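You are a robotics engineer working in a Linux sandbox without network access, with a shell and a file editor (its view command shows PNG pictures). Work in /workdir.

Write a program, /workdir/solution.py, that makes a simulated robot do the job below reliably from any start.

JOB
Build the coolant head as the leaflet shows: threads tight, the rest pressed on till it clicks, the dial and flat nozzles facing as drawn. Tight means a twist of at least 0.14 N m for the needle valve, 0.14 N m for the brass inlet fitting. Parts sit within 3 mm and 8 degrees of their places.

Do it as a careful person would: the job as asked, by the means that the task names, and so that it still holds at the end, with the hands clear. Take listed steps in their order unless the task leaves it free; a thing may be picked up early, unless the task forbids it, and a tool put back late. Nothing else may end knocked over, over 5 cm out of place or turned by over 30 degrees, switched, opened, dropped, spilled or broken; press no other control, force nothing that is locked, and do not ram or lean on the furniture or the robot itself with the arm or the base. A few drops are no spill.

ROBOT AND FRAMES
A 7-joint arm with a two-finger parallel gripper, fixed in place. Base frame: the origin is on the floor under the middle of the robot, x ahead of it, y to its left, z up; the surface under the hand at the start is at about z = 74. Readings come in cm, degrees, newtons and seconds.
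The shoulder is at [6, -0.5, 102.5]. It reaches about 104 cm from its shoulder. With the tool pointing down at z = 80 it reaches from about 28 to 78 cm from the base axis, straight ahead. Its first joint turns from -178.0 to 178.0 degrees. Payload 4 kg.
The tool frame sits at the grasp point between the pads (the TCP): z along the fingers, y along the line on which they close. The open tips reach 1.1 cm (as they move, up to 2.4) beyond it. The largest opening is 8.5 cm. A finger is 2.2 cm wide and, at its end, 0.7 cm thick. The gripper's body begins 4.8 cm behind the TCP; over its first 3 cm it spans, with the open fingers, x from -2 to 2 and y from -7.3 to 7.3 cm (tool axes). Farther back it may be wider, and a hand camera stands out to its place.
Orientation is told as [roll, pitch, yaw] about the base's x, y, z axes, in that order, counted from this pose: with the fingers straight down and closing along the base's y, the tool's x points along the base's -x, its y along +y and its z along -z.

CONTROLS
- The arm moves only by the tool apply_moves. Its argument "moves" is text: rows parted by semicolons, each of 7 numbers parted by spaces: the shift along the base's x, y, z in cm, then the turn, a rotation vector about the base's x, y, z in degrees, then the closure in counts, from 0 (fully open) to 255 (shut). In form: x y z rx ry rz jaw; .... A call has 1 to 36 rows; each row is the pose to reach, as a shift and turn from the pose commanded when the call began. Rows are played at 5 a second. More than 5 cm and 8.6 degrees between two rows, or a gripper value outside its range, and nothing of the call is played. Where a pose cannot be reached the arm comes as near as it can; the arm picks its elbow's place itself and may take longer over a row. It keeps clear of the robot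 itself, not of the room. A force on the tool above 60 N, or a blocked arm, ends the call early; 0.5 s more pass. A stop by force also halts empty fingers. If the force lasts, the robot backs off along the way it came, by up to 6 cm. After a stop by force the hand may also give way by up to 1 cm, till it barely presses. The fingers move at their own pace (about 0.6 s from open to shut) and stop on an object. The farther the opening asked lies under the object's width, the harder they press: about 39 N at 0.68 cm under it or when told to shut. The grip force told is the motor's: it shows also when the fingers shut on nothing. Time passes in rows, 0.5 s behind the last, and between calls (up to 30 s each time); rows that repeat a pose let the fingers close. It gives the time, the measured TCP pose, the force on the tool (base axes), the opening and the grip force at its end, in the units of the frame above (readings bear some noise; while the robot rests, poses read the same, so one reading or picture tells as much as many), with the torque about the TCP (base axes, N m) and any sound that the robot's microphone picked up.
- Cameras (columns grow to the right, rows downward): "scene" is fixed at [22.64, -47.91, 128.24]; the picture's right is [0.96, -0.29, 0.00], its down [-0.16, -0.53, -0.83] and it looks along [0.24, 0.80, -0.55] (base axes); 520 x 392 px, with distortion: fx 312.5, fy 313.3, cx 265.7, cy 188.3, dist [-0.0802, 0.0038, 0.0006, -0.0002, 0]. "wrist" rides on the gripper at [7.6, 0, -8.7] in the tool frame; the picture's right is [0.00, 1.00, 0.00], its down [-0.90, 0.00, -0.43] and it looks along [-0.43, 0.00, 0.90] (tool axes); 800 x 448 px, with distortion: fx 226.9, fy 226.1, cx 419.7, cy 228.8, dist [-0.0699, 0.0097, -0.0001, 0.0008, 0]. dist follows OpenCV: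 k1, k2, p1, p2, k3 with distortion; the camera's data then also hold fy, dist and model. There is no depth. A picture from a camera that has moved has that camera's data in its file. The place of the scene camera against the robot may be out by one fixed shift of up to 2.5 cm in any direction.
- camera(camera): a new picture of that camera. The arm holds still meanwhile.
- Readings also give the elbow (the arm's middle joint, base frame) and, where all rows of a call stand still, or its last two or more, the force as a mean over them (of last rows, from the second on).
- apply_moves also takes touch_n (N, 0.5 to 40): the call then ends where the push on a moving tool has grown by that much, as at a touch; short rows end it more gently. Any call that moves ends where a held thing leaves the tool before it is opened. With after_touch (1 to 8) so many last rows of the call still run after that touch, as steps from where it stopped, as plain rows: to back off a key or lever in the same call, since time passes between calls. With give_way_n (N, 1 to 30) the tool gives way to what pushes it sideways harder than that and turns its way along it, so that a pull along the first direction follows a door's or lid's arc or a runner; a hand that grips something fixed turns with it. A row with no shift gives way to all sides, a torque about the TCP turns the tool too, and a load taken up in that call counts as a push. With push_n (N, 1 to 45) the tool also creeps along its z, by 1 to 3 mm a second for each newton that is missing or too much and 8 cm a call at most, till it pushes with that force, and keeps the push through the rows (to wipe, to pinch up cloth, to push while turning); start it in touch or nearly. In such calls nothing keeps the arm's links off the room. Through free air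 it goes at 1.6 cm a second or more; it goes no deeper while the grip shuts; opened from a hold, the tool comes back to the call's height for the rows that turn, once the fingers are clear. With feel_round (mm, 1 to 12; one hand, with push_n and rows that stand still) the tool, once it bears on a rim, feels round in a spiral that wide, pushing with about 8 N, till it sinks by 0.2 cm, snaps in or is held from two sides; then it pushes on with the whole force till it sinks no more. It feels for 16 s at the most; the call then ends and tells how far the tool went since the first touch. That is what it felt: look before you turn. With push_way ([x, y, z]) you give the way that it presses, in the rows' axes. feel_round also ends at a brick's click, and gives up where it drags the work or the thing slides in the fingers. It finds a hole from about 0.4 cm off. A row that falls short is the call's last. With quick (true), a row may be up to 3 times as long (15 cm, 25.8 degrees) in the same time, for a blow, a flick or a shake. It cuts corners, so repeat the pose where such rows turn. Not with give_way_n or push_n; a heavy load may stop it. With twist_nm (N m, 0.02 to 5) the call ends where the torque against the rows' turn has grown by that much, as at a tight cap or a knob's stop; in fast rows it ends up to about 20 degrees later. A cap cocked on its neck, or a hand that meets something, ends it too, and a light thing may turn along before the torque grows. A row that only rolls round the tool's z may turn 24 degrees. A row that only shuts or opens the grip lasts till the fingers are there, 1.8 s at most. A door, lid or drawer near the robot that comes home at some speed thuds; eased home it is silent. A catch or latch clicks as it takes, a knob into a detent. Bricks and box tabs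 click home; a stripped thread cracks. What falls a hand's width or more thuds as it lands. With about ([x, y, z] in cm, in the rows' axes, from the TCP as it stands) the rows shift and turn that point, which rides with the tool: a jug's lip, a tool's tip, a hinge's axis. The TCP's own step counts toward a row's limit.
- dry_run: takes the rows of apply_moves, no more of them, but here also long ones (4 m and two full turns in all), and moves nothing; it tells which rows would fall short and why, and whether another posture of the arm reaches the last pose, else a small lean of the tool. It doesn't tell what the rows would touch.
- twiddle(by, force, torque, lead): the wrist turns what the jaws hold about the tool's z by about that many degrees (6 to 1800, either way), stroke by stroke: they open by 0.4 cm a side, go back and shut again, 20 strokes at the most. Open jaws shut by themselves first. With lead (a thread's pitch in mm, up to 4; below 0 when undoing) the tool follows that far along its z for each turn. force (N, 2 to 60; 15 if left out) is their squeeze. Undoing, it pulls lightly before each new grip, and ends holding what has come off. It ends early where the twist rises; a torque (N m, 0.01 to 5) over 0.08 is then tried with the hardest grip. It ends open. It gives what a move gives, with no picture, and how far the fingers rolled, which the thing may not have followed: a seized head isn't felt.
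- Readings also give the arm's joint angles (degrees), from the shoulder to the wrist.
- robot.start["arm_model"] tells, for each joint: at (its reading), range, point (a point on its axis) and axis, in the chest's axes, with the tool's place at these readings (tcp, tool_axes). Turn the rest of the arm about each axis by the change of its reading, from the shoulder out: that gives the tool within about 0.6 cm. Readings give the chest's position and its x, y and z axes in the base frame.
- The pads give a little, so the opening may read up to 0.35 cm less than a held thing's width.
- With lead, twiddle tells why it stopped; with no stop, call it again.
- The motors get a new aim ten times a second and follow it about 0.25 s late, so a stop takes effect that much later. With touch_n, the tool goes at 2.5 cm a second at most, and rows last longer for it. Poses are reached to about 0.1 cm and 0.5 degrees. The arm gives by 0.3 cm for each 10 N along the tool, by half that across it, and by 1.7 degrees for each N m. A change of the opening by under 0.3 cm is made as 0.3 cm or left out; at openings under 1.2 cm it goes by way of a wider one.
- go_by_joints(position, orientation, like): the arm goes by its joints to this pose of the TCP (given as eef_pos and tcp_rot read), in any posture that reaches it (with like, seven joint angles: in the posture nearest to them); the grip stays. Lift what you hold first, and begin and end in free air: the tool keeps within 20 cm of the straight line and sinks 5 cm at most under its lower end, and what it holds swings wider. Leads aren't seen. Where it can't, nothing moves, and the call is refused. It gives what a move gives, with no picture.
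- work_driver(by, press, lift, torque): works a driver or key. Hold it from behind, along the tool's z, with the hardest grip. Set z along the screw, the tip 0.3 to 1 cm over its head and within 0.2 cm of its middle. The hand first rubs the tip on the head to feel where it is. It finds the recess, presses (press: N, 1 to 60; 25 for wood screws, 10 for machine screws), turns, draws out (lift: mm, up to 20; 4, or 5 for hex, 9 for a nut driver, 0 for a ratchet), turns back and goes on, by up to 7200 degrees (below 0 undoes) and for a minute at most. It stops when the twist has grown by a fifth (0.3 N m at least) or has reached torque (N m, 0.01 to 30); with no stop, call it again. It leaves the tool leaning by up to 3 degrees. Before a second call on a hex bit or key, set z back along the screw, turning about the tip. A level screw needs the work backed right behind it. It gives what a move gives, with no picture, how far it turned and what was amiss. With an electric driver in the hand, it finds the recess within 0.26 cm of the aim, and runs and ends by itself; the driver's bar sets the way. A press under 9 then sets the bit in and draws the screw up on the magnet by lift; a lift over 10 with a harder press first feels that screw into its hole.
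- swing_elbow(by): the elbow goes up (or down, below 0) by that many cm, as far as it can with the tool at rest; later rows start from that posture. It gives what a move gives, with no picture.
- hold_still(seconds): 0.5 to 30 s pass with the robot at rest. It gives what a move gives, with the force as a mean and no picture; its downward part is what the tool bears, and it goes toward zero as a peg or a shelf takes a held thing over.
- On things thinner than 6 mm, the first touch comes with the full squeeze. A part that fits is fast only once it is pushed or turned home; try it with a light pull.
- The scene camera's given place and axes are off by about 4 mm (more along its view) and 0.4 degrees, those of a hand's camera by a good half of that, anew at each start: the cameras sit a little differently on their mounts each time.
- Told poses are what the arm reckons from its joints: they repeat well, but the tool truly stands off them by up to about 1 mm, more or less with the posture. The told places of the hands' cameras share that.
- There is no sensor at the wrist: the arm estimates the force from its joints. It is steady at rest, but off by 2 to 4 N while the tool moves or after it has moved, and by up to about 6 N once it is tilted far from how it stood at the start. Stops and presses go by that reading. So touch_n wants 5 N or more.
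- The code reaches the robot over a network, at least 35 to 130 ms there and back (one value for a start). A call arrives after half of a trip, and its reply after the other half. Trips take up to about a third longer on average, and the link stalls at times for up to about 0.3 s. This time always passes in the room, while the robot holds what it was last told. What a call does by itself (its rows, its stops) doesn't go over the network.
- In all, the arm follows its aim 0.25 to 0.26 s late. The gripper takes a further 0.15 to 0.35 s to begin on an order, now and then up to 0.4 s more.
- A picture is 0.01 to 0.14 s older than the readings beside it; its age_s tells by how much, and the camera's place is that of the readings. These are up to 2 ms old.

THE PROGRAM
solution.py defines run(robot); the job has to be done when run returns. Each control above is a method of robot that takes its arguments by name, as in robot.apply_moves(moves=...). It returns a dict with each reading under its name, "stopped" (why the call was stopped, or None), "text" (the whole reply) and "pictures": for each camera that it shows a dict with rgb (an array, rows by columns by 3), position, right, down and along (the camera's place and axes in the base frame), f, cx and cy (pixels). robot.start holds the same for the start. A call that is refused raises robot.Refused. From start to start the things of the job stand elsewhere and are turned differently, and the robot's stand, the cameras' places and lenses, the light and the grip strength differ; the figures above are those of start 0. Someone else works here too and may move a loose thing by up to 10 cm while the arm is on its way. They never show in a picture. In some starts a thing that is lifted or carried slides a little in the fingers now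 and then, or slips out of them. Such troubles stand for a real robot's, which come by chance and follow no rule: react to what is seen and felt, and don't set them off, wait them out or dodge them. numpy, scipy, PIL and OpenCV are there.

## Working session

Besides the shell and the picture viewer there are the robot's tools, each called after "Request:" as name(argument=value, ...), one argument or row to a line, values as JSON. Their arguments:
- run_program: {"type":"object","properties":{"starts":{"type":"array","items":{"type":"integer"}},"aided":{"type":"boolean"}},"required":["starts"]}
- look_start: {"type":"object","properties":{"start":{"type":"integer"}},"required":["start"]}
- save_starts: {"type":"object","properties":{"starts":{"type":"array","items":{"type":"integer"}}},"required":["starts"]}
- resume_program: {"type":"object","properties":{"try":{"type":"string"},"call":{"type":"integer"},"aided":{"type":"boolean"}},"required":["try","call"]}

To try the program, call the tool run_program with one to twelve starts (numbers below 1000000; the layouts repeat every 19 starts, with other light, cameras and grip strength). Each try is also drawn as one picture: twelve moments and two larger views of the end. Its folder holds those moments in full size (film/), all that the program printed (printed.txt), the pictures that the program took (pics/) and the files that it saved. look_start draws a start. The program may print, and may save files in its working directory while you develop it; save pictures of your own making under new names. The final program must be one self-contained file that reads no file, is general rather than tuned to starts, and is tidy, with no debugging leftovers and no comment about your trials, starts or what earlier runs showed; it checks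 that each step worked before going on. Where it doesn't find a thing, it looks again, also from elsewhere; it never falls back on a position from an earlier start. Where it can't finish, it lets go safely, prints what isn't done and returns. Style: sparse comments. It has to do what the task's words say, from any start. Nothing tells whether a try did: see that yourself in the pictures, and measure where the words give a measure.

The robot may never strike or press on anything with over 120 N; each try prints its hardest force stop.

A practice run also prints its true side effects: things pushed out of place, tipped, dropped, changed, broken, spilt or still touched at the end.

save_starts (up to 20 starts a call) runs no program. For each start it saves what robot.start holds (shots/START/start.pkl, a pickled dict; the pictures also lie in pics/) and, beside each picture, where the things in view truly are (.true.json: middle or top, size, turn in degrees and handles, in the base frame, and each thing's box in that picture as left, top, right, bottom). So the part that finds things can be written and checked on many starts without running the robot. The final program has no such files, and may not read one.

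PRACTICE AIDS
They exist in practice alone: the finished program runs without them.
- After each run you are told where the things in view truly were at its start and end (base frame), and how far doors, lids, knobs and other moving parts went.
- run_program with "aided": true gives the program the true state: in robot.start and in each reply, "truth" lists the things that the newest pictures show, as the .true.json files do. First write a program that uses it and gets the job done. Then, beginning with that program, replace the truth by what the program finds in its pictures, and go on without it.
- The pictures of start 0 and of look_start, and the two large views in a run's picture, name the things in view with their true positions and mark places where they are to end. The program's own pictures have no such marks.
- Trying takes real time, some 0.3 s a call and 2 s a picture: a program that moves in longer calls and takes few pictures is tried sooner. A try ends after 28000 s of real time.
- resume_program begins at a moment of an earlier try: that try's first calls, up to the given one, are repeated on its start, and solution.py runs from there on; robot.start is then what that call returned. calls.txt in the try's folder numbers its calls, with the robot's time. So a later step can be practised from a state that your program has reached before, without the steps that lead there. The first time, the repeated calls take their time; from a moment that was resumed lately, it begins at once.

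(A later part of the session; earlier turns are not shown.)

```bash
cd /workdir; cat src/z_job.py; cat dev/j1.py; cat dev/mk.sh dev/lg.sh dev/ed.py
```

```text
# ---------------------------------------------------------------- the job

class Job:
    def __init__(self, robot):
        self.arm = Arm(robot)
        self.bench = Bench(self.arm.chain.shoulder, BENCH_TOP)
        self.pilot = Pilot(self.arm, self.bench)
        self.scout, self.planner = Scout(self.pilot), Planner(self.pilot)
        self.hand = Hand(self.scout, self.planner)
        self.steps, self.dragged = [], []

    def lay_out_steps(self):
        """The leaflet's order, with the mouth of each part's seat."""
        ports = [self.bench.manifold * Pose(spin(Z * 90), hole) for hole in MANIFOLD.holes]
        spigots = [port + Z * (kind.length - kind.depth) for port, kind in zip(ports[6:10], HOSES)]
        self.steps = list(zip(KIT, [*ports[1:5], ports[0], ports[5], ports[10], *ports[6:10], *spigots]))

    def loose(self, *kinds):
        return [part for part in self.bench.others() if part.kind in kinds and not part.seat]

    def undone(self):
        fitted = [part.kind for part in self.bench.parts if part.fast and part.seat]
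        return [kind.name for k, kind in enumerate(KIT) if KIT[:k + 1].count(kind) > fitted.count(kind)]

    def move_aside(self, part, grip):
        self.hand.take(part, None, grip)
        self.hand.lay_down()

    def drag_out(self, part, grip):
        """Drags a part away from what it lies against if it offers no fair grip; False if that is not done."""
        kind = part.kind
        if grip and grip.risk < (1.6 if kind in NOZZLES else 3) or not part.lying or self.dragged.count(kind) > 3:
            return False
        way = self.bench.relief(part).bare_round(part.pose(kind.points)) < 2 and self.planner.dragging(part)
        if way:
            self.dragged.append(kind)
            self.hand.drag(part, *way)
            self.scout.find_again(kind, self.steps[KIT.index(kind)][1], 0)
        return bool(way)

    def forestall(self, part):
        """Moves a part now if the parts fitted before it would make it harder to take."""
        step, parts = KIT.index(part.kind), self.bench.parts
        if not any(apart(seat.p, part.middle) < 15 for _, seat in self.steps[:step]):
            return
        self.bench.parts = [Part(kind, seat - Z * kind.depth) for kind, seat in self.steps[:step]] + self.loose(*KIT[step:])
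        later = self.planner.grip(part, self.steps[step][1])
        self.bench.parts = parts
        if not later or later.risk > 1.6:
            now = self.planner.grip(part, None)
            if not self.drag_out(part, now) and now and (not later or now.risk < later.risk - 0.5):
                self.move_aside(part, now)

    def make_room(self, part):
        """Moves a neighbour away from a part that is hemmed in; False if there is none to move."""
        points = part.pose(part.kind.points)[::5]
        gaps = {other: np.linalg.norm(other.pose(other.kind.points)[::5, None, :2] - points[:, :2], axis=-1).min()
                for other in self.loose(*KIT) if other is not part and other.lying}
        for other in sorted(gaps, key=gaps.get):
            grip = self.planner.grip(other, None) if gaps[other] < 4 else None
            if grip and grip.risk < 3:
                self.move_aside(other, grip)
                return True
        return False

    def stray(self):
        """A part that has fallen on to the manifold, with a grip for it."""
        for part in self.loose(*KIT):
            points = part.pose(part.kind.points)
            floor = self.bench.floor[self.bench.cells(points)]
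            if ((points[:, 2] > floor) & (floor > self.bench.table + 3)).any():
                grip = self.planner.grip(part, None)
                if grip:
                    return part, grip
        return None

    def advance(self, kind, seat, troubles):
        """Does the next thing that a step needs."""
        hand = self.hand
        seated = [part for part in self.bench.parts if part.seat is seat]
        if hand.part:
            hand.lay_down()
        elif seated:
            (hand.square_up if seated[0].fast else hand.fasten)(seated[0])
        elif not self.loose(kind) or any(part.lost and part.kind is kind for part in self.bench.parts):
            self.scout.find_again(kind, seat, (0, 13, -13, 35, -35)[troubles % 5])
        elif stray := self.stray():
            self.move_aside(*stray)
        else:
            grips = {part: self.planner.grip(part, seat) for part in self.loose(kind)}
            part, grip = min(grips.items(), key=lambda item: item[1].risk + (not item[1].square) if item[1] else np.inf)
            if (not grip or grip.risk > 3) and self.make_room(part) or self.drag_out(part, grip):
                return
            if not grip:
                part.lose()
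                raise Trouble(f"the {kind.name} cannot be gripped")
            hand.take(part, seat, grip)
            if hand.grip.square and hand.as_planned():
                hand.insert(seat)

    def attempt(self, action, *args):
        """Runs an action; if it goes wrong, says so, gets clear and returns False."""
        try:
            action(*args)
            return True
        except (Trouble, self.arm.robot.Refused) as trouble:
            print(f"trying again: {trouble}")
            self.hand.back_off()
            return False

    def fitted(self, seat):
        return next((part for part in self.bench.parts if part.fast and part.seat is seat), None)

    def complete(self, kind, seat):
        troubles = 0
        for _ in range(40):
            if self.fitted(seat) and abs(self.fitted(seat).askew) < 10:
                return
            troubles += not self.attempt(self.advance, kind, seat, troubles)
            if troubles > 10:
                break
        raise Trouble(f"the {kind.name} could not be fitted")

    def build(self):
        self.scout.survey()
        self.lay_out_steps()
        for part in self.loose(*KIT):
            if part in self.bench.parts and not self.hand.part:
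                self.attempt(self.forestall, part)
        for _ in range(3):
            for kind, seat in self.steps:
                self.complete(kind, seat)
            if all([self.attempt(self.hand.square_up, self.fitted(seat)) for _, seat in self.steps[:-3:-1]]):
                return
        raise Trouble("the flat nozzles may not face as drawn")

    def withdraw(self):
        for _ in range(3):
            if self.hand.part:
                self.attempt(self.hand.lay_down)
        if self.hand.part:
            self.attempt(self.hand.set_down_here)
        if self.bench.manifold:
            self.scout.view_round(azimuth(self.bench.manifold.p - self.bench.shoulder) - 30, 47, 10)


def run(robot):
    job = Job(robot)
    try:
        job.build()
    except (Trouble, robot.Refused) as trouble:
        print(f"giving up: {trouble}")
    job.withdraw()
    undone = job.undone()
    print("not done: " + ", ".join(undone) if undone else "the coolant head is built")
import traceback as _tb
def _name(a):
    return a.kind.name if isinstance(a,Part) else a.name if isinstance(a,Kind) else 'G(r%.1f c%.1f t%.0f w%.1f o%.1f sq%d)'%(a.risk,a.cost,angle(a.tool.R[:,2],-Z),a.width,a.opening,a.square) if isinstance(a,Grip) else ''
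def _wrap(cls,name):
    f=getattr(cls,name)
    def g(self,*a,**k):
        log('>',name,*[_name(x) for x in a],'cpu %.0f'%_time.process_time())
        try: return f(self,*a,**k)
        except Trouble as e:
            log('!!',name,e); raise
    setattr(cls,name,g)
for _c,_ns in ((Hand,'drag take lay_down insert fasten back_off square_up'),(Scout,'survey take_stock find_again'),(Job,'move_aside make_room')):
    for _n in _ns.split(): _wrap(_c,_n)
_fit=fit; _last=[]
def fit(*a,**k):
    m=_fit(*a,**k); _last[:]=[m,a[0]]; _all.append(m); return m
_all=[]
_N=[0]
def _ov(view,kind,pose,size=160):
    uv=view.project(pose(kind.points)); c=(uv.min(0)+uv.max(0))/2; h=(uv.max(0)-uv.min(0)).max()/2+1.5*view.scale(pose.p); k=size/2/h
    im=cv2.warpAffine(np.ascontiguousarray(view.rgb),np.array([[k,0,size/2-k*c[0]],[0,k,size/2-k*c[1]]]),(size,size),flags=cv2.INTER_CUBIC)
    for _,v in kind.pieces: cv2.polylines(im,[cv2.convexHull(np.round(((view.project(pose(v))-c)*k+size/2)*16).astype(np.int32))],True,(0,255,0),1,cv2.LINE_AA,4)
    return im
_OV=[]
def _keep(view,kind,pose,text):
    im=_ov(view,kind,pose); cv2.putText(im,'%d %s'%(len(_OV),text),(2,12),0,.42,(255,0,255),1); _OV.append(im)
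    o=np.zeros(((len(_OV)+9)//10*160,1600,3),np.uint8)
    for k,i in enumerate(_OV): o[k//10*160:k//10*160+160,k%10*160:k%10*160+160]=i
    cv2.imwrite('fits.jpg',o[...,::-1])
_refit=Scout.refit
def _r(self,part):
    old=part.pose; _all.clear()
    try: _refit(self,part)
    finally:
        m=next((m for m in _all if m.pose is part.pose),max(_all,key=lambda m:m.likeness)); k=part.kind
        if len(_all)>2 or len(_all)==2 and _all[1].likeness>_all[0].likeness: log('  = leans',*['%.3f'%x.likeness for x in _all])
        log('  = refit',len(_OV),k.name,'like %.2f sight %.2f'%(m.likeness,m.sight),'mid',m.pose(k.middle),'moved',m.pose(k.mark)-old(k.mark),'turn %.1f'%turn_between(old.R,m.pose.R),'propped'*bool(part.propped))
        _keep(_last[1][0].view,k,m.pose,'%.2f'%m.likeness)
Scout.refit=_r
_ih=Scout.in_hand
def _i(self,part):
    old=self.arm.pose*part.held; h=part.held
    try: return _ih(self,part)
    finally:
        import pickle; v=_last[1][0].view; e=v.eye; t=self.arm.pose
        pickle.dump(dict(png=cv2.imencode('.png',v.rgb)[1],told=(v.told.R,v.told.p),focal=v.focal,centre=v.centre,dist=v.dist,eye=(e.shift,e.turn,e.bench),tool=(t.R,t.p),gap=v.gap,kind=KIT.index(part.kind),held=(h.R,h.p),
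            seat=(_SEAT[0].R,_SEAT[0].p),hidden=np.packbits(self.bench.clutter(v,part.kind,old(part.kind.points).mean(0),part))),open('hand%03d.pkl'%len(_OV),'wb'))
        m=_last[0]; d=m.pose.p-old.p
        log('  = inhand',len(_OV),part.kind.name,'like %.2f -> %.2f (%.2f)'%(Match(_last[1],old).likeness,m.likeness,_all[-2].likeness),'lat %.2f ax %.2f'%(d@self.arm.pose.R[:,1],d[2]),'turn %.1f'%turn_between(old.R,m.pose.R))
        _keep(_last[1][0].view,part.kind,m.pose,'hand %.2f'%m.likeness)
Scout.in_hand=_i
_ts=Scout.take_stock
def _t(self,views):
    r=_ts(self,views); log('  = stock',len(views),'missing',[k.name for k in r],'table %.2f'%self.bench.table,*['\n      %s %s %s'%(p.kind.name,p.middle,'propped'*bool(p.propped)) for p in self.bench.parts]); return r
Scout.take_stock=_t
_push=Hand.push
def _p(self,force,**o):
    a=self.arm.pose.p; _push(self,force,**o); d=self.arm.pose.p-a; y=self.arm.pose.R[:,1]
    log('  = push',force,'feel'*len(o),'lat %.2f rad %.2f dz %.2f'%(d@y,d@np.cross(y,Z),d[2]),'CLICK'*self.arm.clicked,'held'*self.arm.said('held from two'),'Fz',self.arm.reply['contact_force'][2],
        'sunk %.2f'%(_SEAT[0].p[2]-(self.arm.pose*self.part.held).p[2]) if self.part else '')
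_SEAT=[None]; _os=Hand.over_seat
def _o(self,seat): _SEAT[0]=seat; return _os(self,seat)
Hand.over_seat=_o
_lg=Hand.let_go
def _l(self,gap):
    e=(self.arm.pose*self.part.held).p
    if _SEAT[0] and apart(e,_SEAT[0].p)<1.5: log('  = letgo end',e-_SEAT[0].p)
    return _lg(self,gap)
Hand.let_go=_l
_br=Scout.brightness
def _b(self,g,v,side):
    r=_br(self,g,v,side); log('  = bright',side,'%.2f'%r); return r
Scout.brightness=_b
Hand.push=_p
_run=run
def run(robot):
    try: _run(Spy(robot))
    except Exception: log(_tb.format_exc()); print(_tb.format_exc()[-600:])
cd /workdir; cat src/[a-z]_*.py dev/dbg.py dev/$1.py > solution.py; python3 -m py_compile solution.py; date +%T
# usage: lg.sh RUNDIR [from] [to] : condensed log
grep -E "^>|^!!|^  =|left the tool|crack|thud|REFUSED|twidd|Error|out of reach" /workdir/runs/$1/log.txt | sed -E 's/ q( -?[0-9]+){7}//; s/the commanded pose.*//; s/ cpu [0-9]+//; s/\{[^}]*\}//; s/ t [0-9.]+ / /; s/the twist at the wrist rose.*/TIGHT/; s/fingers rolled/roll/; s/ F [-0-9. ]+gap/ gap/; s/it found no way there; nothing moved//; s/ mid \[[^]]*\]//; s/needle valve/valve/; s/ +/ /g' | grep -v "^> insert\|^> back_off\|roll: 9[0-9][0-9].0 strokes: 6$" | sed -n "${2:-1},${3:-999}p" | cut -c1-${4:-150}
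def sub(f,a,b,n=1):
    f='/workdir/'+f; s=open(f).read(); assert s.count(a)>=1,(f,a); assert n==0 or s.count(a)==1,('many',f,a); open(f,'w').write(s.replace(a,b))
def repl(f,start,end,new):
    f='/workdir/'+f; s=open(f).read(); i=s.index(start); j=s.index(end,i+1) if end else len(s); open(f,'w').write(s[:i]+new+s[j:])
```

```bash
cd /workdir; cat src/e_plan.py src/f_grasp.py
```

```text
# ---------------------------------------------------------------- getting about

class Pilot:
    """Moves the hand, and what it holds, clear of everything on the bench."""

    def __init__(self, arm, bench):
        self.arm, self.bench, self.chain = arm, bench, arm.chain
        self.relief = self.outline = None

    def links_clear(self, relief, q):
        joints = self.chain.forward(q)[2]
        line = joints[:, 3, None] + np.linspace(0, 1, 12)[:, None] * (joints[:, 5] - joints[:, 3])[:, None]
        return relief.clear(line[:, :, None] + np.vstack([ring(5.0, 0.0, 8), ring(3.5, -3.5, 6), [-5 * Z]]))

    def postures(self, *poses):
        relief = self.bench.relief()
        return [q for q in self.chain.postures(poses, self.arm.joints)[:30] if self.links_clear(relief, q[None])]

    def line_clear(self, a, b):
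        return self.relief.clear(np.array([pose(self.outline) for pose in [a] + between(a, b, 1.0, 4.0)]))

    def swing_clear(self, a, b):
        """Whether the joints may go straight from one posture to another."""
        q = np.linspace(a, b, int(np.abs(b - a).max() / 0.035) + 2)
        p, R = self.chain.forward(q)[:2]
        return self.links_clear(self.relief, q) and self.relief.clear(self.outline @ R.transpose(0, 2, 1) + p[:, None])

    def exits(self, pose, q):
        """Ways up from a pose into free air, each with the posture at its end. They slant beside something tall."""
        way, inward = [pose], heading(azimuth(self.chain.shoulder - pose.p))
        found, least = [(way, q)], min(6, self.chain.ease(pose) - 2)
        for rise in (2, 2, 3, 3, 4, 5, 6):
            beside = not self.relief.clear(np.maximum(way[-1](self.outline), [-np.inf, -np.inf, self.bench.table + 24]))
            for drift, ease in ((0, least), (0.8, least), (-0.8, least), (0, -10))[beside:]:
                end = way[-1] + rise * (Z + drift * inward)
                new, there = self.chain.solve(end, q[None])
                free = not drift or (self.relief.room(end(self.outline)) > 0.4 if beside else self.line_clear(way[-1], end))
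                if free and there[0] and self.chain.ease(end) >= ease:
                    way, q = way + [end], new[0]
                    found.append((way, q))
                    break
            else:
                break
        return [(way, q) for way, q in found if self.relief.clear(way[-1](self.outline))]

    def route(self, goal, posture):
        """The way up, the postures to pass through, and the way down."""
        ups, downs = self.exits(self.arm.pose, self.arm.joints), self.exits(goal, posture)
        for (up, a), (down, b) in sorted(itertools.product(ups, downs), key=lambda pair: len(pair[0][0] + pair[1][0])):
            if self.swing_clear(a, b):
                return up[1:], [b], down[::-1]
        for share, bend in itertools.product((0.5, 0.0, 1.0), ([15, 0, 85, 0, 80], [20, 0, 100, 0, 0], [0, 0, 90, 0, 45])):
            via = self.arm.joints + share * (posture - self.arm.joints)
            via[1:6] = np.radians(bend) + [0, 0, 0, via[4], 0]
            up = next((up for up, a in ups if self.swing_clear(a, via)), None)
            down, b = next(((down, b) for down, b in downs if up and self.swing_clear(via, b)), (None, None))
            if down:
                return up[1:], [via, b], down[::-1]
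        return None

    def travel(self, goal, *then, gap=None):
        """Takes the hand to a pose, opening it to gap, in a posture from which it can go on through the poses then."""
        arm, self.relief = self.arm, self.bench.relief()
        skins = [hand_skin(round(width, 1)) for width in {arm.gap, arm.gap if gap is None else gap}]
        self.outline = np.vstack([points[::every] for both in skins for points, every in zip(both, (7, 2))]
                                 + [part.held(part.kind.points) for part in self.bench.parts if part.held])
        postures, tried = self.postures(goal, *then), []
        if postures and np.abs(postures[0] - arm.joints).max() < 0.4 and arm.near(goal, 8, 20) and self.line_clear(arm.pose, goal):
            return self.follow([], [], [goal], gap)
        for posture in postures:
            if len(tried) < 4 and all(np.abs(posture - q).max() > 0.5 for q in tried):
                tried.append(posture)
                route = self.route(goal, posture)
                if route and self.follow(*route, gap):
                    return True
        raise Trouble("there is no clear way for the hand")

    def follow(self, up, postures, down, gap):
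        """Goes along a route; False if the robot turns a part of it down."""
        arm = self.arm
        arm.slide(*up)
        if gap is not None and not (up and arm.stopped):
            arm.fingers(gap)
        if (up and arm.stopped) or not all(arm.swing(posture) for posture in postures):
            if arm.stopped:
                raise Trouble(f"on the way, {arm.stopped}")
            return False
        if not (arm.slide(*down[bool(postures):]) and arm.settle(down[-1])):
            raise Trouble(f"on the way, {arm.stopped or 'the hand fell short'}")
        return True


# ---------------------------------------------------------------- choosing grips

HOVER = 4.5
FLARE = 2.1
DRAG = 3.0
THREADED = (VALVE, INLET)


class Grip:
    """Where the tool goes and how the part then sits in it; square if that is sure enough to fit the part."""

    def __init__(self, tool, pose, width, risk, square):
        self.tool, self.held, self.width, self.risk, self.square = tool, tool.inv() * pose, width, risk, square
        self.opening, self.cost = FULL_GAP, 0.5 * (angle(tool.R[:, 2], -Z) / 45) ** 2


def loose_depth(kind):
    """How deep a part sinks into its seat before it is screwed or pressed."""
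    return 0.0 if kind in NOZZLES else 0.75 if kind in THREADED else 1.3


def breadth(kind, held):
    return float(np.ptp(held(kind.points)[:, 1]))


def endwise(held):
    return angle(held.R[:, 2], -Z) < 20


def off_ground(tool, width, ground):
    tips = box((-1.1, 1.1), (-width / 2 - .72, width / 2 + .72), (tip_reach(width),))
    return tool + Z * max(0.0, ground + 0.2 - tool(tips)[:, 2].min())


def lying_width(kind, pose):
    return standing_width(kind) if kind is GAUGE and abs(pose.R[2, 1]) < 0.5 else kind.width


def by_zone(kind, pose, R, ground):
    """The tool's pose, with axes R, that has a lying part's zone between the pads, and the length of their touch."""
    (low, high), width = kind.zone, lying_width(kind, pose)
    tip = tip_reach(width)
    tool = Pose(R, pose(Z * (low + high) / 2) - R[:, 2] * (tip - 1.1))
    along = np.arange(-3, kind.length + 3, 0.02)
    for _ in range(3):
        tool = off_ground(tool, width, ground)
        x, _, z = tool.inv()(pose(along[:, None] * Z)).T
        touch = along[(np.abs(x) < 1.1) & (z < tip) & (z > tip - 3.75)]
        if not len(touch):
            return tool, 0.0
        tool += pose.R[:, 2] * max(high - touch[-1], low - touch[0])
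    return off_ground(tool, width, ground), np.ptp(touch)


def standing_width(kind):
    return {GAUGE: 2.2, INLET: 2.4}.get(kind, kind.width)


def by_crown(kind, pose, R):
    return Pose(R, pose(Z * (kind.crown + 1.1)) - R[:, 2] * (tip_reach(standing_width(kind)) - 1.1))


def square_grips(part, ground):
    """Grips across the part's axis, at the place meant for it."""
    kind, pose, axis = part.kind, part.pose, part.pose.R[:, 2]
    if part.lying:
        for tilt, bank in itertools.product((15, 28, 38, 45, 51, 57, 61, 64), (0,) if kind.flat else (0, -14, 14, -28, 28)):
            tool, touch = by_zone(kind, pose, spin(axis * bank) @ aim(azimuth(-axis), tilt), ground)
            if touch > 0.7:
                yield Grip(tool, pose, lying_width(kind, pose), abs(bank) / 30 + 3 * max(0, 1.3 - touch), True)
    else:
        for az, tilt in itertools.product(range(0, 360, 180 if kind.flat else 15), (0, 15, 30, 45, 58)):
            tool = by_crown(kind, pose, aim(azimuth(pose.R[:, 0]) + az, tilt))
            yield Grip(off_ground(tool, standing_width(kind), ground), pose, standing_width(kind), 0.0, True)


def any_grips(part, ground):
    """Grips from any side and at any place where the pads find opposite faces of a lying part."""
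    surface = part.pose(part.kind.surface)
    for az, tilt, lift in itertools.product(range(0, 360, 15), (-20, 0, 20, 40, 52, 62), (0, 0.4)):
        tool = Pose(aim(azimuth(part.pose.R[:, 2]) + az, tilt), part.pose(part.kind.mark) - 5 * Z)
        tool = off_ground(tool, 2.0, ground + lift)
        ahead = heading(azimuth(part.pose.R[:, 2]) + az)
        along = (surface - tool([0, 0, tip_reach(2.0) - 1.1])) @ ahead
        for shift in np.arange(along.min(), along.max(), max(0.4, np.ptp(along) / 15)):
            x, y, z = (tool + ahead * shift).inv()(surface).T
            outside = np.maximum(np.abs(x) - 1.1, z - tip_reach(2.0))
            sure, maybe = outside < -0.15, outside < 0.2
            if sure.sum() < 20 or not 0.9 < np.ptp(y[maybe]) < min(7.5, np.ptp(y[sure]) + 0.3):
                continue
            low, high = y[sure].min(), y[sure].max()
            a, b = (np.c_[x, z][sure & (np.abs(y - side) < 0.04)] for side in (low, high))
            askew = np.linalg.norm(np.maximum(0, np.maximum(a.min(0) - b.max(0), b.min(0) - a.max(0)))) / (high - low)
            spread = min(np.linalg.norm(np.ptp(side, axis=0)) for side in (a, b))
            touch = (tool + ahead * shift)(np.insert((a.mean(0) + b.mean(0)) / 2, 1, 0))
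            if askew < 0.45:
                centred = tool + ahead * shift + tool.R[:, 1] * (low + high) / 2 + tool.R[:, 2] * (tip_reach(2.0) - tip_reach(high - low))
                risk = 5 * askew + max(0, 1.3 - spread) + 2 * lift + abs((touch - part.pose(part.kind.mark)) @ ahead) / 2.5
                yield Grip(centred, part.pose, high - low, risk + 2 * (np.ptp(y[maybe]) - high + low), False)


class Planner:
    """Weighs poses of the hand by the room round it and by how far the joints are from their ends."""

    def __init__(self, pilot):
        self.pilot, self.bench, self.chain, self.tried = pilot, pilot.bench, pilot.chain, []

    def squeeze(self, relief, tool, gap):
        fingers, body = (tool(points) for points in hand_skin(round(gap, 1)))
        if fingers[:, 2].min() < self.bench.table + 0.1 or body[:, 2].min() < self.bench.table + 0.4:
            return np.inf
        room = min(relief.room(fingers), 0.7 * relief.room(body))
        return np.interp(room, (.15, .3, .45, .75, 1.0), (3.0, 1.2, 0.5, 0.1, 0.0)) if room > 0.14 else np.inf

    def strain(self, *tools):
        ease = min(self.chain.ease(tool) for tool in tools)
        return max(0.0, 15 - ease) / 10 if ease > 0 else np.inf

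    def failures(self, tool):
        return sum(apart(old.p, tool.p) < 1 and turn_between(old.R, tool.R) < 10 for old in self.tried)

    def grip(self, part, seat, near=None):
        """The best grip on a part: a square one to take it straight to its seat, or one to lay it down afresh."""
        ground = max(self.bench.table, part.pose(part.kind.points)[:, 2].min())
        squares = [grip for grip in square_grips(part, ground) if angle(grip.held.R[:, 2], -Z) < 68]
        direct = self.best(part, squares, seat, near) if seat and not part.propped else None
        if direct and direct.risk < 1.8:
            return direct
        fetch = self.best(part, list((any_grips if part.lying else square_grips)(part, ground)), None, near)
        return fetch if fetch and (not direct or fetch.risk + 1.0 < direct.risk) else direct

    def best(self, part, grips, seat, near):
        around, without, best = self.bench.relief(), self.bench.relief(part), None
        for grip in grips:
            grip.square = seat is not None
            grip.risk += 1.5 * self.failures(grip.tool)
            grip.cost += 0.5 * (angle(grip.held.R[:, 2], -Z) / 45) ** 2 * grip.square
            grip.cost += min(0.4, turn_between(near.R, grip.tool.R) / 25) if near else 0
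        for grip in sorted(grips, key=lambda grip: grip.risk + grip.cost):
            limit = best.risk + best.cost - grip.cost if best else np.inf
            grip.risk += self.strain(grip.tool, grip.tool + Z * HOVER) if grip.risk < limit else 0
            closed = self.squeeze(without, grip.tool, grip.width) if grip.risk < limit else np.inf
            if grip.risk + closed >= limit:
                continue
            openings = [(min(grip.width + spare, FULL_GAP), risk) for spare, risk in ((2.4, 0), (3.6, .05), (1.6, .2), (1.1, .6), (.7, 1.5))]
            risk, grip.opening = min(((max(closed, self.squeeze(without, grip.tool, gap)) + risk, gap) for gap, risk in openings
                                      if self.squeeze(around, grip.tool, gap) < np.inf), default=(np.inf, FULL_GAP))
            grip.risk += risk
            extra = np.inf if grip.risk >= limit else self.seating(part, grip, seat)[0] if seat else self.attitude(part.kind, grip)[0]
            if grip.risk + extra < limit and self.pilot.postures(grip.tool + Z * HOVER, grip.tool):
                best, grip.cost = grip, grip.cost + extra
        return best

    def seating(self, part, grip, seat):
        """The cost and the tool's pose for putting a part's end at the mouth of its seat, and how deep it can go."""
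        kind, options = part.kind, []
        relief = self.bench.relief(part, *[host for host in self.bench.parts if host.seat and apart(host.pose.p, seat.p) < 1])
        lowest = grip.held.inv()(hand_skin(round(grip.width, 1))[0])[:, 2].min()
        depth = kind.depth if kind in NOZZLES else min(kind.depth, lowest - 0.25)
        for yaw in range(-180, 180, 15):
            tool = seat * Pose(spin(Z * yaw), np.zeros(3)) * grip.held.inv()
            cost = self.strain(tool - Z * depth, tool + Z * 3) + abs(kind.turn_needed(yaw)) / 200 + self.failures(tool)
            cost += angle(tool.R[:, 2], unit(heading(azimuth(seat.p - self.chain.shoulder)) * 0.3 - Z)) / 200
            gaps = (grip.width, breadth(kind, grip.held) + 1.2)
            if depth > 0.74 and cost < np.inf and all(self.squeeze(relief, tool - Z * depth, gap) < np.inf for gap in gaps):
                options.append((cost + max(self.squeeze(relief, tool - Z * (depth - 0.5), gap) for gap in gaps), tool, depth))
        options.sort(key=lambda option: option[0])
        return next((option for option in options[:4] if self.pilot.postures(option[1] + Z * 3, option[1] - Z * depth)), (np.inf, None, 0))

    def attitude(self, kind, grip):
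        """The cost of laying a held part down, by how far it has to fall, and its pose for that over the origin."""
        fingers, body = hand_skin(round(grip.width, 1))
        options, slope = [], 25 * endwise(grip.held)
        for (lean, roll), more in itertools.product(ways_to_lie(kind), range(0, 360, 180 if kind.flat else 10)):
            pose = resting(kind, 0, 0, 0, lean - slope, 0, roll + more)
            tool = pose * grip.held.inv()
            lift = max(0.0, 0.18 - tool(fingers)[:, 2].min(), 0.6 - tool(body)[:, 2].min())
            options.append((3 * lift + tool.R[2, 2], lift, pose + Z * lift))
        _, lift, pose = min(options, key=lambda option: option[0])
        return lift if lift < 0.9 and not slope else np.inf, pose

    def laying(self, part, grip):
        """The tool's pose for laying a part where, and so that, it is easy to take again."""
        kind, bench, relief = part.kind, self.bench, self.bench.relief(part)
        attitude = self.attitude(kind, grip)[1]
        free = relief.free[::5, ::5]
        reach, options = max(kind.mark[2], kind.length - kind.mark[2]), []
        for spot, room in zip(bench.grid(20)[free > reach + 1.5], free[free > reach + 1.5] - reach):
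            cost = abs(apart(spot, self.chain.shoulder) - 50) / 12 + max(0, 7 - room) / 3
            cost += (apart(self.pilot.arm.pose.p, spot) + apart(spot, bench.manifold.p)) / 50
            cost += sum(1.0 for old in self.tried if apart(old.p, spot) < 6)
            options += [(cost + abs(abs(turn) - 110) / 60, spot, azimuth(spot - self.chain.shoulder) + turn) for turn in range(-170, 180, 20)]
        for _, spot, az in sorted(options, key=lambda option: option[0])[:1500]:
            tool = Pose(spin(Z * az), spot) * attitude * grip.held.inv()
            rest = resting(kind, *spot[:2], az, kind.lean, bench.table)
            again = by_zone(kind, rest, aim(az + 180, 45 + 0.6 * kind.lean), bench.table)[0]
            if self.strain(tool, tool + Z * HOVER, again, again + Z * HOVER) < 0.5 \
                    and max(self.squeeze(relief, tool, min(grip.width + 2, FULL_GAP)), self.squeeze(relief, again, 7.0)) < 0.2 \
                    and self.pilot.postures(tool + Z * HOVER, tool):
                return tool
        raise Trouble(f"there is no place to lay the {kind.name}")

    def dragging(self, part):
        """The tool's poses and opening for drawing a lying part into the open under the fingertips, or None.

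        Fingers that stand a little apart, astride the part, keep it from turning away.
        """
        relief, axis, options = self.bench.relief(part), part.pose.R[:, 2], []
        points, middle = part.pose(part.kind.surface), np.clip(part.kind.mark[2], *part.kind.zone)
        shifts = [DRAG * heading(azimuth(axis) + az) for az in range(0, 360, 15)]
        for shift in (shift for shift in shifts if all(relief.room(points + shift * share) for share in (.25, .5, 1))):
            gain = min(relief.bare_round(points + shift), 3) + abs(shift @ axis) / 2
            for off, az, tilt, gap in itertools.product((-.4, 0, .4), (0, 90, 180, 270), (0, 20, 35), (1.6, 1.2, 0.0)):
                R, spot = aim(azimuth(axis) + az, tilt), part.pose(Z * (middle + off))
                top = points[np.linalg.norm((points - spot)[:, :2], axis=1) < 1.1, 2].max() - gap / 5 - 0.2
                tool = off_ground(Pose(R, np.r_[spot[:2], top] - R[:, 2] * tip_reach(gap)), gap, top)
                if not (gap and az % 180):
                    options.append((tilt / 20 + off + self.failures(tool) - gain - 2 * gap, tool, tool + shift, gap))
        for _, start, end, gap in sorted(options, key=lambda option: option[0])[:600]:
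            way = [start] + between(start, end, 1.5, 9)
            if all(self.squeeze(relief, tool - Z * 0.3, gap) < np.inf for tool in way) and self.strain(start + Z * HOVER, *way) < 1 \
                    and self.pilot.postures(start + Z * HOVER, start, end):
                return start, end, gap
        return None

    def from_above(self, part, opening):
        """The tool's poses for taking a part that stands in its seat and for turning it as far as it needs."""
        kind, relief, options = part.kind, self.bench.relief(part), []
        turn = part.askew
        strokes = (-90, -45, 45, 90) if kind in THREADED else ()
        for az, tilt in itertools.product(range(0, 360, 180 if kind.flat else 15), (0, -15, 15, -30, 30, 45) if kind.flat else (0,)):
            tool = by_crown(kind, part.pose, aim(azimuth(part.pose.R[:, 0]) + az, tilt)) + Z * FLARE * (kind.flat and kind in NOZZLES)
            way = [tool.turned(Z * by, part.pose.p) for by in np.linspace(0, turn, int(abs(turn) / 15) + 2)]
            cost = max(self.squeeze(relief, pose + Z * 0.3, opening) for pose in way + [tool.turned(Z * by, tool.p) for by in strokes])
            cost += self.strain(*way, tool + Z * HOVER) + abs(tilt) / 40 + self.failures(tool)
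            options.append((cost + abs(wrap(azimuth(tool.R[:, 0]) - azimuth(tool.p - self.chain.shoulder))) / 200, way))
        for cost, way in sorted(options, key=lambda option: option[0]):
            if cost < np.inf and self.pilot.postures(way[0] + Z * HOVER, *way):
                return way
        raise Trouble(f"the {kind.name} cannot be reached from above")
```

```bash
cd /workdir; cat src/c_arm.py src/g_scout.py
```

```text
# ---------------------------------------------------------------- the arm

class Trouble(Exception):
    """A step did not work out."""


class Chain:
    """Kinematics from the robot's own description of its joints."""

    def __init__(self, start, tool):
        model = start["arm_model"]
        chest = Pose(np.array(start["chest axes"]).T, start["chest position"])
        self.home, self.limits, self.tool = np.radians(model["at"]), np.radians(model["range"]), tool
        self.points = chest(model["point"])
        self.axes = np.array([unit(chest.R @ a) for a in model["axis"]])
        self.shoulder = np.r_[self.points[0, :2], self.points[1, 2]]
        joints = [self.shoulder, self.points[3], self.points[5], tool.p]
        self.upper, self.fore, self.palm = np.linalg.norm(np.diff(joints, axis=0), axis=1)

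    def forward(self, q):
        """For rows of joint angles: the tool's place and axes, and the joints' places and axes."""
        R, t, points, axes = np.tile(np.eye(3), (len(q), 1, 1)), np.zeros((len(q), 3)), [], []
        for j in range(7):
            points.append(R @ self.points[j] + t)
            axes.append(R @ self.axes[j])
            R = R @ Rotation.from_rotvec(np.outer(q[:, j] - self.home[j], self.axes[j])).as_matrix()
            t = points[-1] - R @ self.points[j]
        return R @ self.tool.p + t, R @ self.tool.R, np.stack(points, 1), np.stack(axes, 1)

    def solve(self, pose, q):
        """Rows of joint angles brought to a pose, and which of them got there."""
        for _ in range(30):
            p, R, points, axes = self.forward(q)
            error = np.c_[(pose.p - p) / 30, Rotation.from_matrix(pose.R @ R.transpose(0, 2, 1)).as_rotvec()]
            there = np.linalg.norm(error, axis=1) < 0.003
            if there.all():
                break
            Jt = np.concatenate([np.cross(axes, p[:, None] - points) / 30, axes], 2)
            dq = (Jt @ np.linalg.solve(Jt.transpose(0, 2, 1) @ Jt + 1e-3 * np.eye(6), error[..., None]))[..., 0]
            dq *= np.minimum(1, 0.5 / (np.abs(dq).max(1, keepdims=True) + 1e-9))
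            q = np.clip(q + dq, self.limits[:, 0] + .06, self.limits[:, 1] - .06)
        return q, there

    def postures(self, poses, near):
        """Joint angles for the first pose from which the others follow, the most comfortable first."""
        spread = np.random.default_rng(0).uniform(-1, 1, (90, 7)) * np.radians([40, 20, 50, 30, 160, 60, 170])
        q = np.vstack([np.radians([azimuth(poses[-1].p - self.shoulder), 35, 0, 85, 0, 60, 0]) + spread, near])
        q[:5, 1:] = np.radians([[45, 0, 80, 0, 55, twist] for twist in (-140, -70, 0, 70, 140)])
        q[:5, 0] = np.radians(azimuth(poses[-1].p - self.shoulder))
        strain = np.zeros(len(q))
        for k, pose in enumerate(poses[::-1]):
            new, there = self.solve(pose, q)
            used = (new - self.limits.mean(1)) / (np.ptp(self.limits, axis=1) / 2)
            strain = np.maximum(strain, (used ** 8).sum(1) + .5 * new[:, 2] ** 2 + .06 * new[:, 4] ** 2
                                + .5 * np.exp(-(new[:, 5] / .25) ** 2) + .15 * (new[:, 5] < 0) + bool(k) * ((new - q) ** 2).sum(1))
            q, strain = new[there], strain[there]
            if not len(q):
                break
        return q[np.argsort(strain + 0.015 * ((q - near) ** 2).sum(1))]

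    def ease(self, pose):
        """Roughly how many degrees the tightest joint has left at a pose."""
        wrist = pose.p - self.palm * pose.R[:, 2]
        span = np.linalg.norm(wrist - self.shoulder)
        if not 20 < span < self.upper + self.fore - 0.3:
            return -99.0
        n = (wrist - self.shoulder) / span
        along = (self.upper ** 2 - self.fore ** 2 + span ** 2) / (2 * span)
        up, side = unit(Z - n * n[2]), unit([n[1], -n[0], 0])
        swing = np.radians([[0], [-20], [20], [-40], [40]])
        uppers = along * n + np.sqrt(self.upper ** 2 - along ** 2) * (np.cos(swing) * up + np.sin(swing) * side)
        fores = (wrist - self.shoulder - uppers) / self.fore
        bend = angle(fores[0], uppers[0])
        flex = np.degrees(np.arccos(np.clip(fores @ pose.R[:, 2], -1, 1)))
        limits = np.degrees(self.limits[:, 1])
        return float(min(limits[5] - flex.min() - 3, limits[3] - bend - 2, (bend - 9) * 1.2))


def between(a, b, step, turn):
    """Poses along the straight way from a to b, without a."""
    vec = rotvec(b.R @ a.R.T)
    n = int(max(1, np.ceil(np.linalg.norm(b.p - a.p) / step), np.ceil(np.linalg.norm(vec) / turn)))
    return [Pose(spin(vec * k / n) @ a.R, a.p + (b.p - a.p) * k / n) for k in range(1, n + 1)]


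def closure(gap):
    return int(round(np.interp(gap, [0, 1.8, 2.66, 4.22, FULL_GAP], [255, 200, 175, 130, 0])))


class Arm:
    """The robot's calls; pose is where the tool is measured to be, goal where it is told to be."""

    def __init__(self, robot):
        self.robot, self.eye, self.clicked = robot, Eye(), False
        self.note(robot.start)
        self.jaw, self.goal = 0, self.pose
        self.chain = Chain(robot.start, self.pose)

    def note(self, reply):
        R = Rotation.from_euler("xyz", reply["tcp_rot"], degrees=True).as_matrix() @ FINGERS_DOWN
        self.reply, self.pose, self.gap = reply, Pose(R, reply["eef_pos"]), reply["finger_gap"]
        self.joints, self.stopped = np.radians(reply["joint angles"]), reply.get("stopped")
        self.clicked |= bool(re.search("heard.*(snap|click)", reply["text"]))

    def said(self, *phrases):
        return any(phrase in self.reply["text"].lower() for phrase in phrases)

    def near(self, pose, shift, turn):
        return np.linalg.norm(pose.p - self.pose.p) < shift and turn_between(pose.R, self.pose.R) < turn

    def play(self, poses, **options):
        """One call of rows; False if it stopped or fell short."""
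        rows = [np.r_[pose.p - self.goal.p, rotvec(pose.R @ self.goal.R.T)] for pose in poses]
        moves = "; ".join(" ".join(f"{v:.3f}" for v in row) + f" {self.jaw}" for row in rows)
        self.note(self.robot.apply_moves(moves=moves, **options))
        done = not self.stopped and not self.said("out of reach")
        self.goal = poses[-1] if done and "push_n" not in options else self.pose
        return done

    def slide(self, *way, step=2.0, turn=6.0, **options):
        rows = [row for a, b in zip((self.goal,) + way, way) for row in between(a, b, step, turn)]
        return all(self.play(rows[k:k + 20], **options) for k in range(0, len(rows), 20))

    def settle(self, pose):
        """In free air: takes out what is left between the commanded and the measured pose."""
        for _ in range(2):
            if not self.near(pose, 0.15, 0.8):
                self.goal = self.pose
                self.slide(pose)
        return self.near(pose, 0.3, 1.6)

    def jump(self, posture):
        p, R = self.chain.forward(posture[None])[:2]
        pose, angles = Pose(R[0], p[0]), Rotation.from_matrix(R[0] @ FINGERS_DOWN).as_euler("xyz", degrees=True)
        try:
            self.note(self.robot.go_by_joints(position=pose.p.tolist(), orientation=angles.tolist(),
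                                              like=np.degrees(posture).tolist()))
        except self.robot.Refused:
            self.stopped = None
            return False
        there = not self.stopped and self.near(pose, 0.6, 2.5)
        self.goal = pose if there else self.pose
        return there

    def swing(self, posture, stretch=45.0):
        """Goes straight by the joints, in stretches short enough for the robot not to pick a way of its own."""
        count = int(np.degrees(np.abs(posture - self.joints).max()) / stretch) + 1
        return all(self.jump(q) or (stretch > 10 and not self.stopped and self.swing(q, stretch / 3))
                   for q in np.linspace(self.joints, posture, count + 1)[1:])

    def fingers(self, gap):
        if closure(gap) != self.jaw:
            self.jaw = closure(gap)
            self.play([self.goal] * 3)

    def twiddle(self, **options):
        self.note(self.robot.twiddle(**options))
        self.goal, self.jaw = self.pose, closure(self.gap)
        return abs(self.reply.get("fingers rolled", 0.0))

    def look(self):
        return View(self.robot.camera(camera="wrist")["pictures"]["wrist"], self.eye, self.pose, self.gap)


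# ---------------------------------------------------------------- looking about

class Scout:
    """Takes pictures and keeps the map of the bench true to them."""

    def __init__(self, pilot):
        self.pilot, self.arm, self.bench = pilot, pilot.arm, pilot.bench

    def view_from(self, lens, az, tilt):
        """A picture with the camera at a place or somewhat above it, or None if the arm cannot get there."""
        R = aim(az, tilt)
        for rise in (0, 9):
            try:
                self.pilot.travel(Pose(R, lens - R @ LENS + Z * rise), gap=FULL_GAP)
                return self.arm.look()
            except Trouble:
                continue
        return None

    def view_round(self, bearing, distance, tilt):
        lens = self.bench.shoulder * [1, 1, 0] + distance * heading(bearing) + Z * (self.bench.table + 38)
        return self.view_from(lens, bearing, tilt)

    def views_of(self, centre, twists=(80, 0, -80), tilts=(0,)):
        """Pictures of a place from several sides."""
        out, views = azimuth(centre - self.bench.shoulder), []
        for twist in twists:
            inward = max(0, apart(centre, self.bench.shoulder) - (56 if twist else 66))
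            for tilt, back, height in [(35, 6, 33.5)] if not twist else [(t, 3 + t * .27, 30.5 + t * .09) for t in tilts][::np.sign(twist)]:
                lens = (centre - back * heading(out + twist) - inward * heading(out)) * [1, 1, 0] + Z * (self.bench.table + height)
                views.append(self.view_from(lens, out + twist, tilt))
        return [view for view in views if view]

    def overview(self, shift=0.0):
        middle = azimuth(self.bench.manifold([0, -10, 0]) - self.bench.shoulder) + shift
        places = [(middle + turn, 47, 10) for turn in (-39, -13, 13, 39)] + [(middle + turn, 69, 25) for turn in (39, 13, -13, -39)]
        return [view for view in (self.view_round(*place) for place in places) if view]

    def survey(self):
        """Finds the manifold, then everything else."""
        bench, views = self.bench, []
        for distance, bearing in itertools.product((54, 66), (15, -10, 40, -35, 65, -60, 90, -85)):
            view = self.view_round(bearing, distance, 15)
            if view:
                views.append(view)
                bench.find_manifold(view)
            if bench.manifold:
                break
        else:
            raise Trouble("the manifold is nowhere to be seen")
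        views += self.views_of(bench.manifold.p, tilts=(0, 45)) + self.overview()
        bench.calibrate(views)
        self.arm.eye.learn_bench(views)
        if self.take_stock(views):
            self.take_stock(views + self.overview(13))

    def take_stock(self, views):
        """Maps the bench and the loose parts afresh; returns the kinds that are missing."""
        bench, wanted = self.bench, list(KIT)
        bench.parts = [part for part in bench.parts if part.seat]
        for part in bench.parts + bench.find_blocks(views):
            if part.kind in wanted:
                wanted.remove(part.kind)
                bench.parts += [part] * (not part.seat)
        bench.map_surroundings(views, 6.5)
        missing = bench.search(wanted, views)
        bench.map_surroundings(views, 1.5)
        return missing

    def find_again(self, kind, seat, shift):
        """Looks for a part round where it was last and in its seat, then all over the bench."""
        bench = self.bench
        part = next((part for part in bench.parts if part.lost and part.kind is kind), Part(kind, seat))
        bench.parts = [other for other in bench.parts if other is not part]
        views = self.views_of(part.middle)
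        if self.stands_in(part, seat, views):
            return
        if bench.search([kind], views):
            self.take_stock(views + self.views_of(bench.manifold.p) + self.overview(shift))
        found = [part for part in bench.others() if part.kind is kind and not part.seat]
        if not found:
            raise Trouble(f"the {kind.name} is nowhere to be seen")
        for part in found:
            part.fresh = True

    def stands_in(self, part, seat, views):
        """Takes a lost part back into the map if the views show it in its seat rather than lying by it."""
        kind, views, matches = part.kind, self.bench.best_views(views, seat.p + Z, 3), []
        for yaw in range(0, 180, 15 if kind.flat else 180):
            part.pose = seat * Pose(spin(Z * yaw), -Z * (kind.depth if part.fast else loose_depth(kind)))
            matches.append(Match([self.patch(part, view, part.pose) for view in views], part.pose))
        match = max(matches, key=lambda match: match.likeness)
        rival = self.bench.identify(kind, seat.p + Z, views) if match.likeness > 0.6 else None
        if not rival or (lies(rival.pose) and rival.likeness > match.likeness + 0.1):
            return False
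        part.pose, part.seat, part.lost = match.pose, seat, False
        self.bench.parts.append(part)
        if kind is GAUGE:
            self.find_dial(part)
        return True

    def patch(self, part, view, pose):
        kind, standing = part.kind, not part.lying and not part.held
        points = pose(kind.points)
        return Patch(view, kind, np.vstack([points + d for d in ring(0.6, 0.0, 4)]), self.bench.clutter(view, kind, points.mean(0), part),
                     [pose(DIAL)] * (not standing), bool(part.held), self.bench.ground(pose.p) if standing else 0.0)

    def refit(self, part):
        """Corrects a part's place and heading from a close picture."""
        kind, view = part.kind, self.arm.look()
        patch = self.patch(part, view, part.pose)
        mark, poses = part.pose(kind.mark), [part.pose]
        if part.lying and not (part.propped or kind.flat):
            poses = [resting(kind, *mark[:2], azimuth(part.pose.R[:, 2]), lean, self.bench.table) for lean, _ in ways_to_lie(kind)]
        matches = []
        for pose in poses:
            starts = [pose] + [patch.centred(pose.turned(Z * by, mark)) for by in (0, -25, 25) if part.lying or not by]
            matches.append(self.bench.rest(kind, [patch], min(starts, key=lambda pose: np.square(patch.misfit(pose, 1.0)).sum())))
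        match = max(matches, key=lambda match: match.likeness)
        if match.likeness < 0.93 and not (part.seat or part.propped) and (part.lying or kind.length < 6):
            anew = self.bench.identify(kind, np.r_[match.pose(kind.mark)[:2], self.bench.table + 1.0], [view], part)
            match = anew if anew.likeness > match.likeness + 0.04 else match
        if match.likeness < (0.4 if part.seat else 0.8 if part.lying and not (part.propped or part.fresh) else 0.7):
            part.lose()
            raise Trouble(f"the {kind.name} is not where it was")
        part.pose = match.pose
        if kind is GAUGE and abs(part.pose.R[2, 1]) > 0.7:
            up = np.sign(part.pose.R[2, 1])
            self.flip(part, (self.brightness(part, view, up) > 1.1) != (up > 0))

    def brightness(self, gauge, view, side):
        """How bright one of the gauge's faces is against the bench."""
        face = np.vstack([ring(r, 1.1 * side) for r in (.5, .9, 1.3)])[:, [0, 2, 1]] + 5.0 * Z
        return np.median(view.sample(view.rgb.mean(-1), gauge.pose(face))) / self.arm.eye.bench[2]

    def flip(self, gauge, wrong):
        gauge.pose = gauge.pose * Pose(spin(Z * 180 * wrong), np.zeros(3))

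    def find_dial(self, gauge):
        """Looks at both faces of the standing gauge, so that its model has y on the side of the dial."""
        seen = []
        for side in (1, -1):
            lens = gauge.pose(5.0 * Z + 13 * side * Y) + 16 * Z
            out, across = azimuth(lens - self.bench.shoulder), azimuth(gauge.pose.R[:, 0])
            views = (self.view_from(lens, az, 20) for az in sorted((across, across + 180), key=lambda az: abs(wrap(az - out))))
            view = next((view for view in views if view), None)
            seen.append(self.brightness(gauge, view, side) if view else 0.5)
        self.flip(gauge, seen[0] < seen[1])

    def in_hand(self, part):
        """How a held part sits in the fingers. A tilt towards the camera shows, but too faintly to be allowed for."""
        kind, tool, held = part.kind, self.arm.pose, part.held
        axis, across = held.R[:, 2], np.cross(held.R[:, 2], Y)
        pads = held.p + axis * ((Z * (tip_reach(self.arm.gap) - 1.1) - held.p) @ axis)
        patch = self.patch(part, self.arm.look(), tool * held)

        def sits(x):
            return tool * (held.turned(across * x[0] + Y * x[4], pads) + Y * x[1] + axis * x[2] + across * x[3])

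        slack = [3 if kind is GAUGE else 1, .02, *((.05, .1) if endwise(held) else (.1, .0001))]
        tilted, match = (fit([patch], sits, np.zeros(5), [1, .04, .04, .04, 2], [*slack, give]) for give in (3, .001))
        if match.likeness < 0.7 or (kind not in NOZZLES and tilted.likeness > match.likeness + 0.04):
            part.doubts += 1
            if part.doubts < 3:
                raise Trouble(f"the {kind.name} has shifted in the fingers")
            return held
        slid = (match.pose(held.inv()(pads)) - tool(pads)) @ tool.R @ axis
        return tool.inv() * match.pose - axis * slid * (abs(slid) < 0.25)
```

```bash
cd /workdir; sh dev/lg.sh 037_start65 | tail -75
```

```text
> take round nozzle G(r0.0 c1.9 t45 w2.1 o4.5 sq1)
 = refit 35 round nozzle like 0.99 sight 0.99 moved [ 0.12 -0.14 0. ] turn 3.7 
 #493 go_by_joints REFUSED [63.41 4.47 95.27] [ 18. 24. 4. 115. 86. 18. 27.]
 = inhand 36 round nozzle like 0.81 -> 0.88 (0.89) lat 0.34 ax 0.11 turn 3.4
 = push 20 lat 0.03 rad -0.03 dz -0.09 Fz 21.2 sunk -0.17
 = push 20 feel lat 0.44 rad -0.07 dz -0.56 held Fz 4.3 sunk 0.43
 = push 32 lat 0.01 rad -0.01 dz -0.52 CLICK Fz 32.1 sunk 0.90
 = letgo end [ 0.02 0.35 -0.9 ]
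> take flat nozzle G(r0.1 c2.2 t45 w2.1 o4.5 sq1)
 = refit 37 flat nozzle like 0.99 sight 1.00 moved [-0. 0.17 0. ] turn 0.5 
 = inhand 38 flat nozzle like 0.88 -> 0.94 (0.95) lat 0.24 ax -0.09 turn 0.0
 = push 20 lat 0.01 rad 0.05 dz -0.88 CLICK Fz 20.0 sunk 0.71
 = letgo end [ 0.19 0.11 -0.71]
> square_up flat nozzle
 = refit 39 flat nozzle like 0.96 sight 0.98 moved [-0.01 -0.07 0. ] turn 1.0 
> take fan nozzle G(r0.3 c0.0 t0 w4.0 o6.4 sq0)
 = refit 40 fan nozzle like 0.98 sight 1.00 moved [0. 0.13 0. ] turn 0.1 
> lay_down
> take fan nozzle G(r0.0 c1.8 t61 w2.1 o4.5 sq1)
 = refit 41 fan nozzle like 0.97 sight 1.00 moved [-0.12 0.02 0. ] turn 0.6 
 = inhand 42 fan nozzle like 0.79 -> 0.83 (0.88) lat 0.28 ax 0.15 turn 2.1
!! insert the fan nozzle did not go into its seat
> lay_down
> take fan nozzle G(r0.0 c1.8 t61 w2.1 o4.5 sq1)
 = refit 43 fan nozzle like 0.98 sight 1.00 moved [-0.05 0.3 0. ] turn 2.2 
 = inhand 44 fan nozzle like 0.80 -> 0.81 (0.87) lat 0.29 ax 0.10 turn 1.6
!! insert the fan nozzle did not go into its seat
> lay_down
> take fan nozzle G(r0.0 c1.8 t61 w2.1 o4.5 sq1)
 = refit 45 fan nozzle like 0.97 sight 1.00 moved [-0.01 0.3 0. ] turn 1.9 
 = inhand 46 fan nozzle like 0.81 -> 0.83 (0.88) lat 0.24 ax 0.08 turn 0.6
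!! insert the fan nozzle did not go into its seat
> lay_down
> take fan nozzle G(r0.0 c1.8 t61 w2.1 o4.5 sq1)
 = refit 47 fan nozzle like 0.98 sight 1.00 moved [-0.04 0.23 0. ] turn 1.3 
 = inhand 48 fan nozzle like 0.80 -> 0.82 (0.88) lat 0.28 ax 0.08 turn 1.4
!! insert the fan nozzle did not go into its seat
> lay_down
> take fan nozzle G(r0.0 c1.8 t61 w2.1 o4.5 sq1)
 = refit 49 fan nozzle like 0.97 sight 1.00 moved [-0.03 0.26 0. ] turn 2.0 
 = inhand 50 fan nozzle like 0.80 -> 0.82 (0.87) lat 0.25 ax 0.04 turn 1.2
!! insert the fan nozzle did not go into its seat
> lay_down
> take fan nozzle G(r0.0 c1.8 t61 w2.1 o4.5 sq1)
 = refit 51 fan nozzle like 0.97 sight 1.00 moved [-0.02 0.34 0. ] turn 1.3 
 = inhand 52 fan nozzle like 0.79 -> 0.82 (0.87) lat 0.37 ax 0.02 turn 1.4
!! insert the fan nozzle did not go into its seat
> lay_down
> take fan nozzle G(r0.0 c1.8 t61 w2.1 o4.5 sq1)
 = refit 53 fan nozzle like 0.97 sight 1.00 moved [0.05 0.41 0. ] turn 1.6 
 = inhand 54 fan nozzle like 0.80 -> 0.82 (0.87) lat 0.28 ax -0.02 turn 0.9
!! insert the fan nozzle did not go into its seat
> lay_down
> take fan nozzle G(r0.0 c1.8 t61 w2.1 o4.5 sq1)
 = refit 55 fan nozzle like 0.97 sight 1.00 moved [0.04 0.24 0. ] turn 1.0 
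 = inhand 56 fan nozzle like 0.79 -> 0.83 (0.88) lat 0.22 ax 0.16 turn 0.5
!! insert the fan nozzle did not go into its seat
> lay_down
> take fan nozzle G(r0.0 c1.8 t61 w2.1 o4.5 sq1)
 = refit 57 fan nozzle like 0.97 sight 1.00 moved [-0.14 0.27 0. ] turn 1.0 
 = inhand 58 fan nozzle like 0.79 -> 0.82 (0.87) lat 0.28 ax 0.12 turn 1.8
!! insert the fan nozzle did not go into its seat
> lay_down
> take fan nozzle G(r0.0 c1.8 t61 w2.1 o4.5 sq1)
 = refit 59 fan nozzle like 0.97 sight 1.00 moved [-0.05 0.25 0. ] turn 2.3 
 = inhand 60 fan nozzle like 0.81 -> 0.83 (0.88) lat 0.19 ax 0.08 turn 0.0
 = push 20 lat 0.02 rad -0.02 dz -0.50 Fz 20.1 sunk 0.67
 = push 20 feel lat 0.06 rad -0.02 dz -0.36 CLICK held Fz 2.6 sunk 1.02
 = letgo end [-0.14 0.13 -1.02]
> square_up fan nozzle
 = refit 61 fan nozzle like 0.69 sight 0.99 moved [-0.11 0.07 0. ] turn 0.8 
> square_up fan nozzle
 = refit 62 fan nozzle like 0.97 sight 0.99 moved [ 0.06 -0.08 0. ] turn 1.3 
> square_up flat nozzle
 = refit 63 flat nozzle like 0.91 sight 0.62 moved [ 0.08 -0. 0. ] turn 1.5 
```

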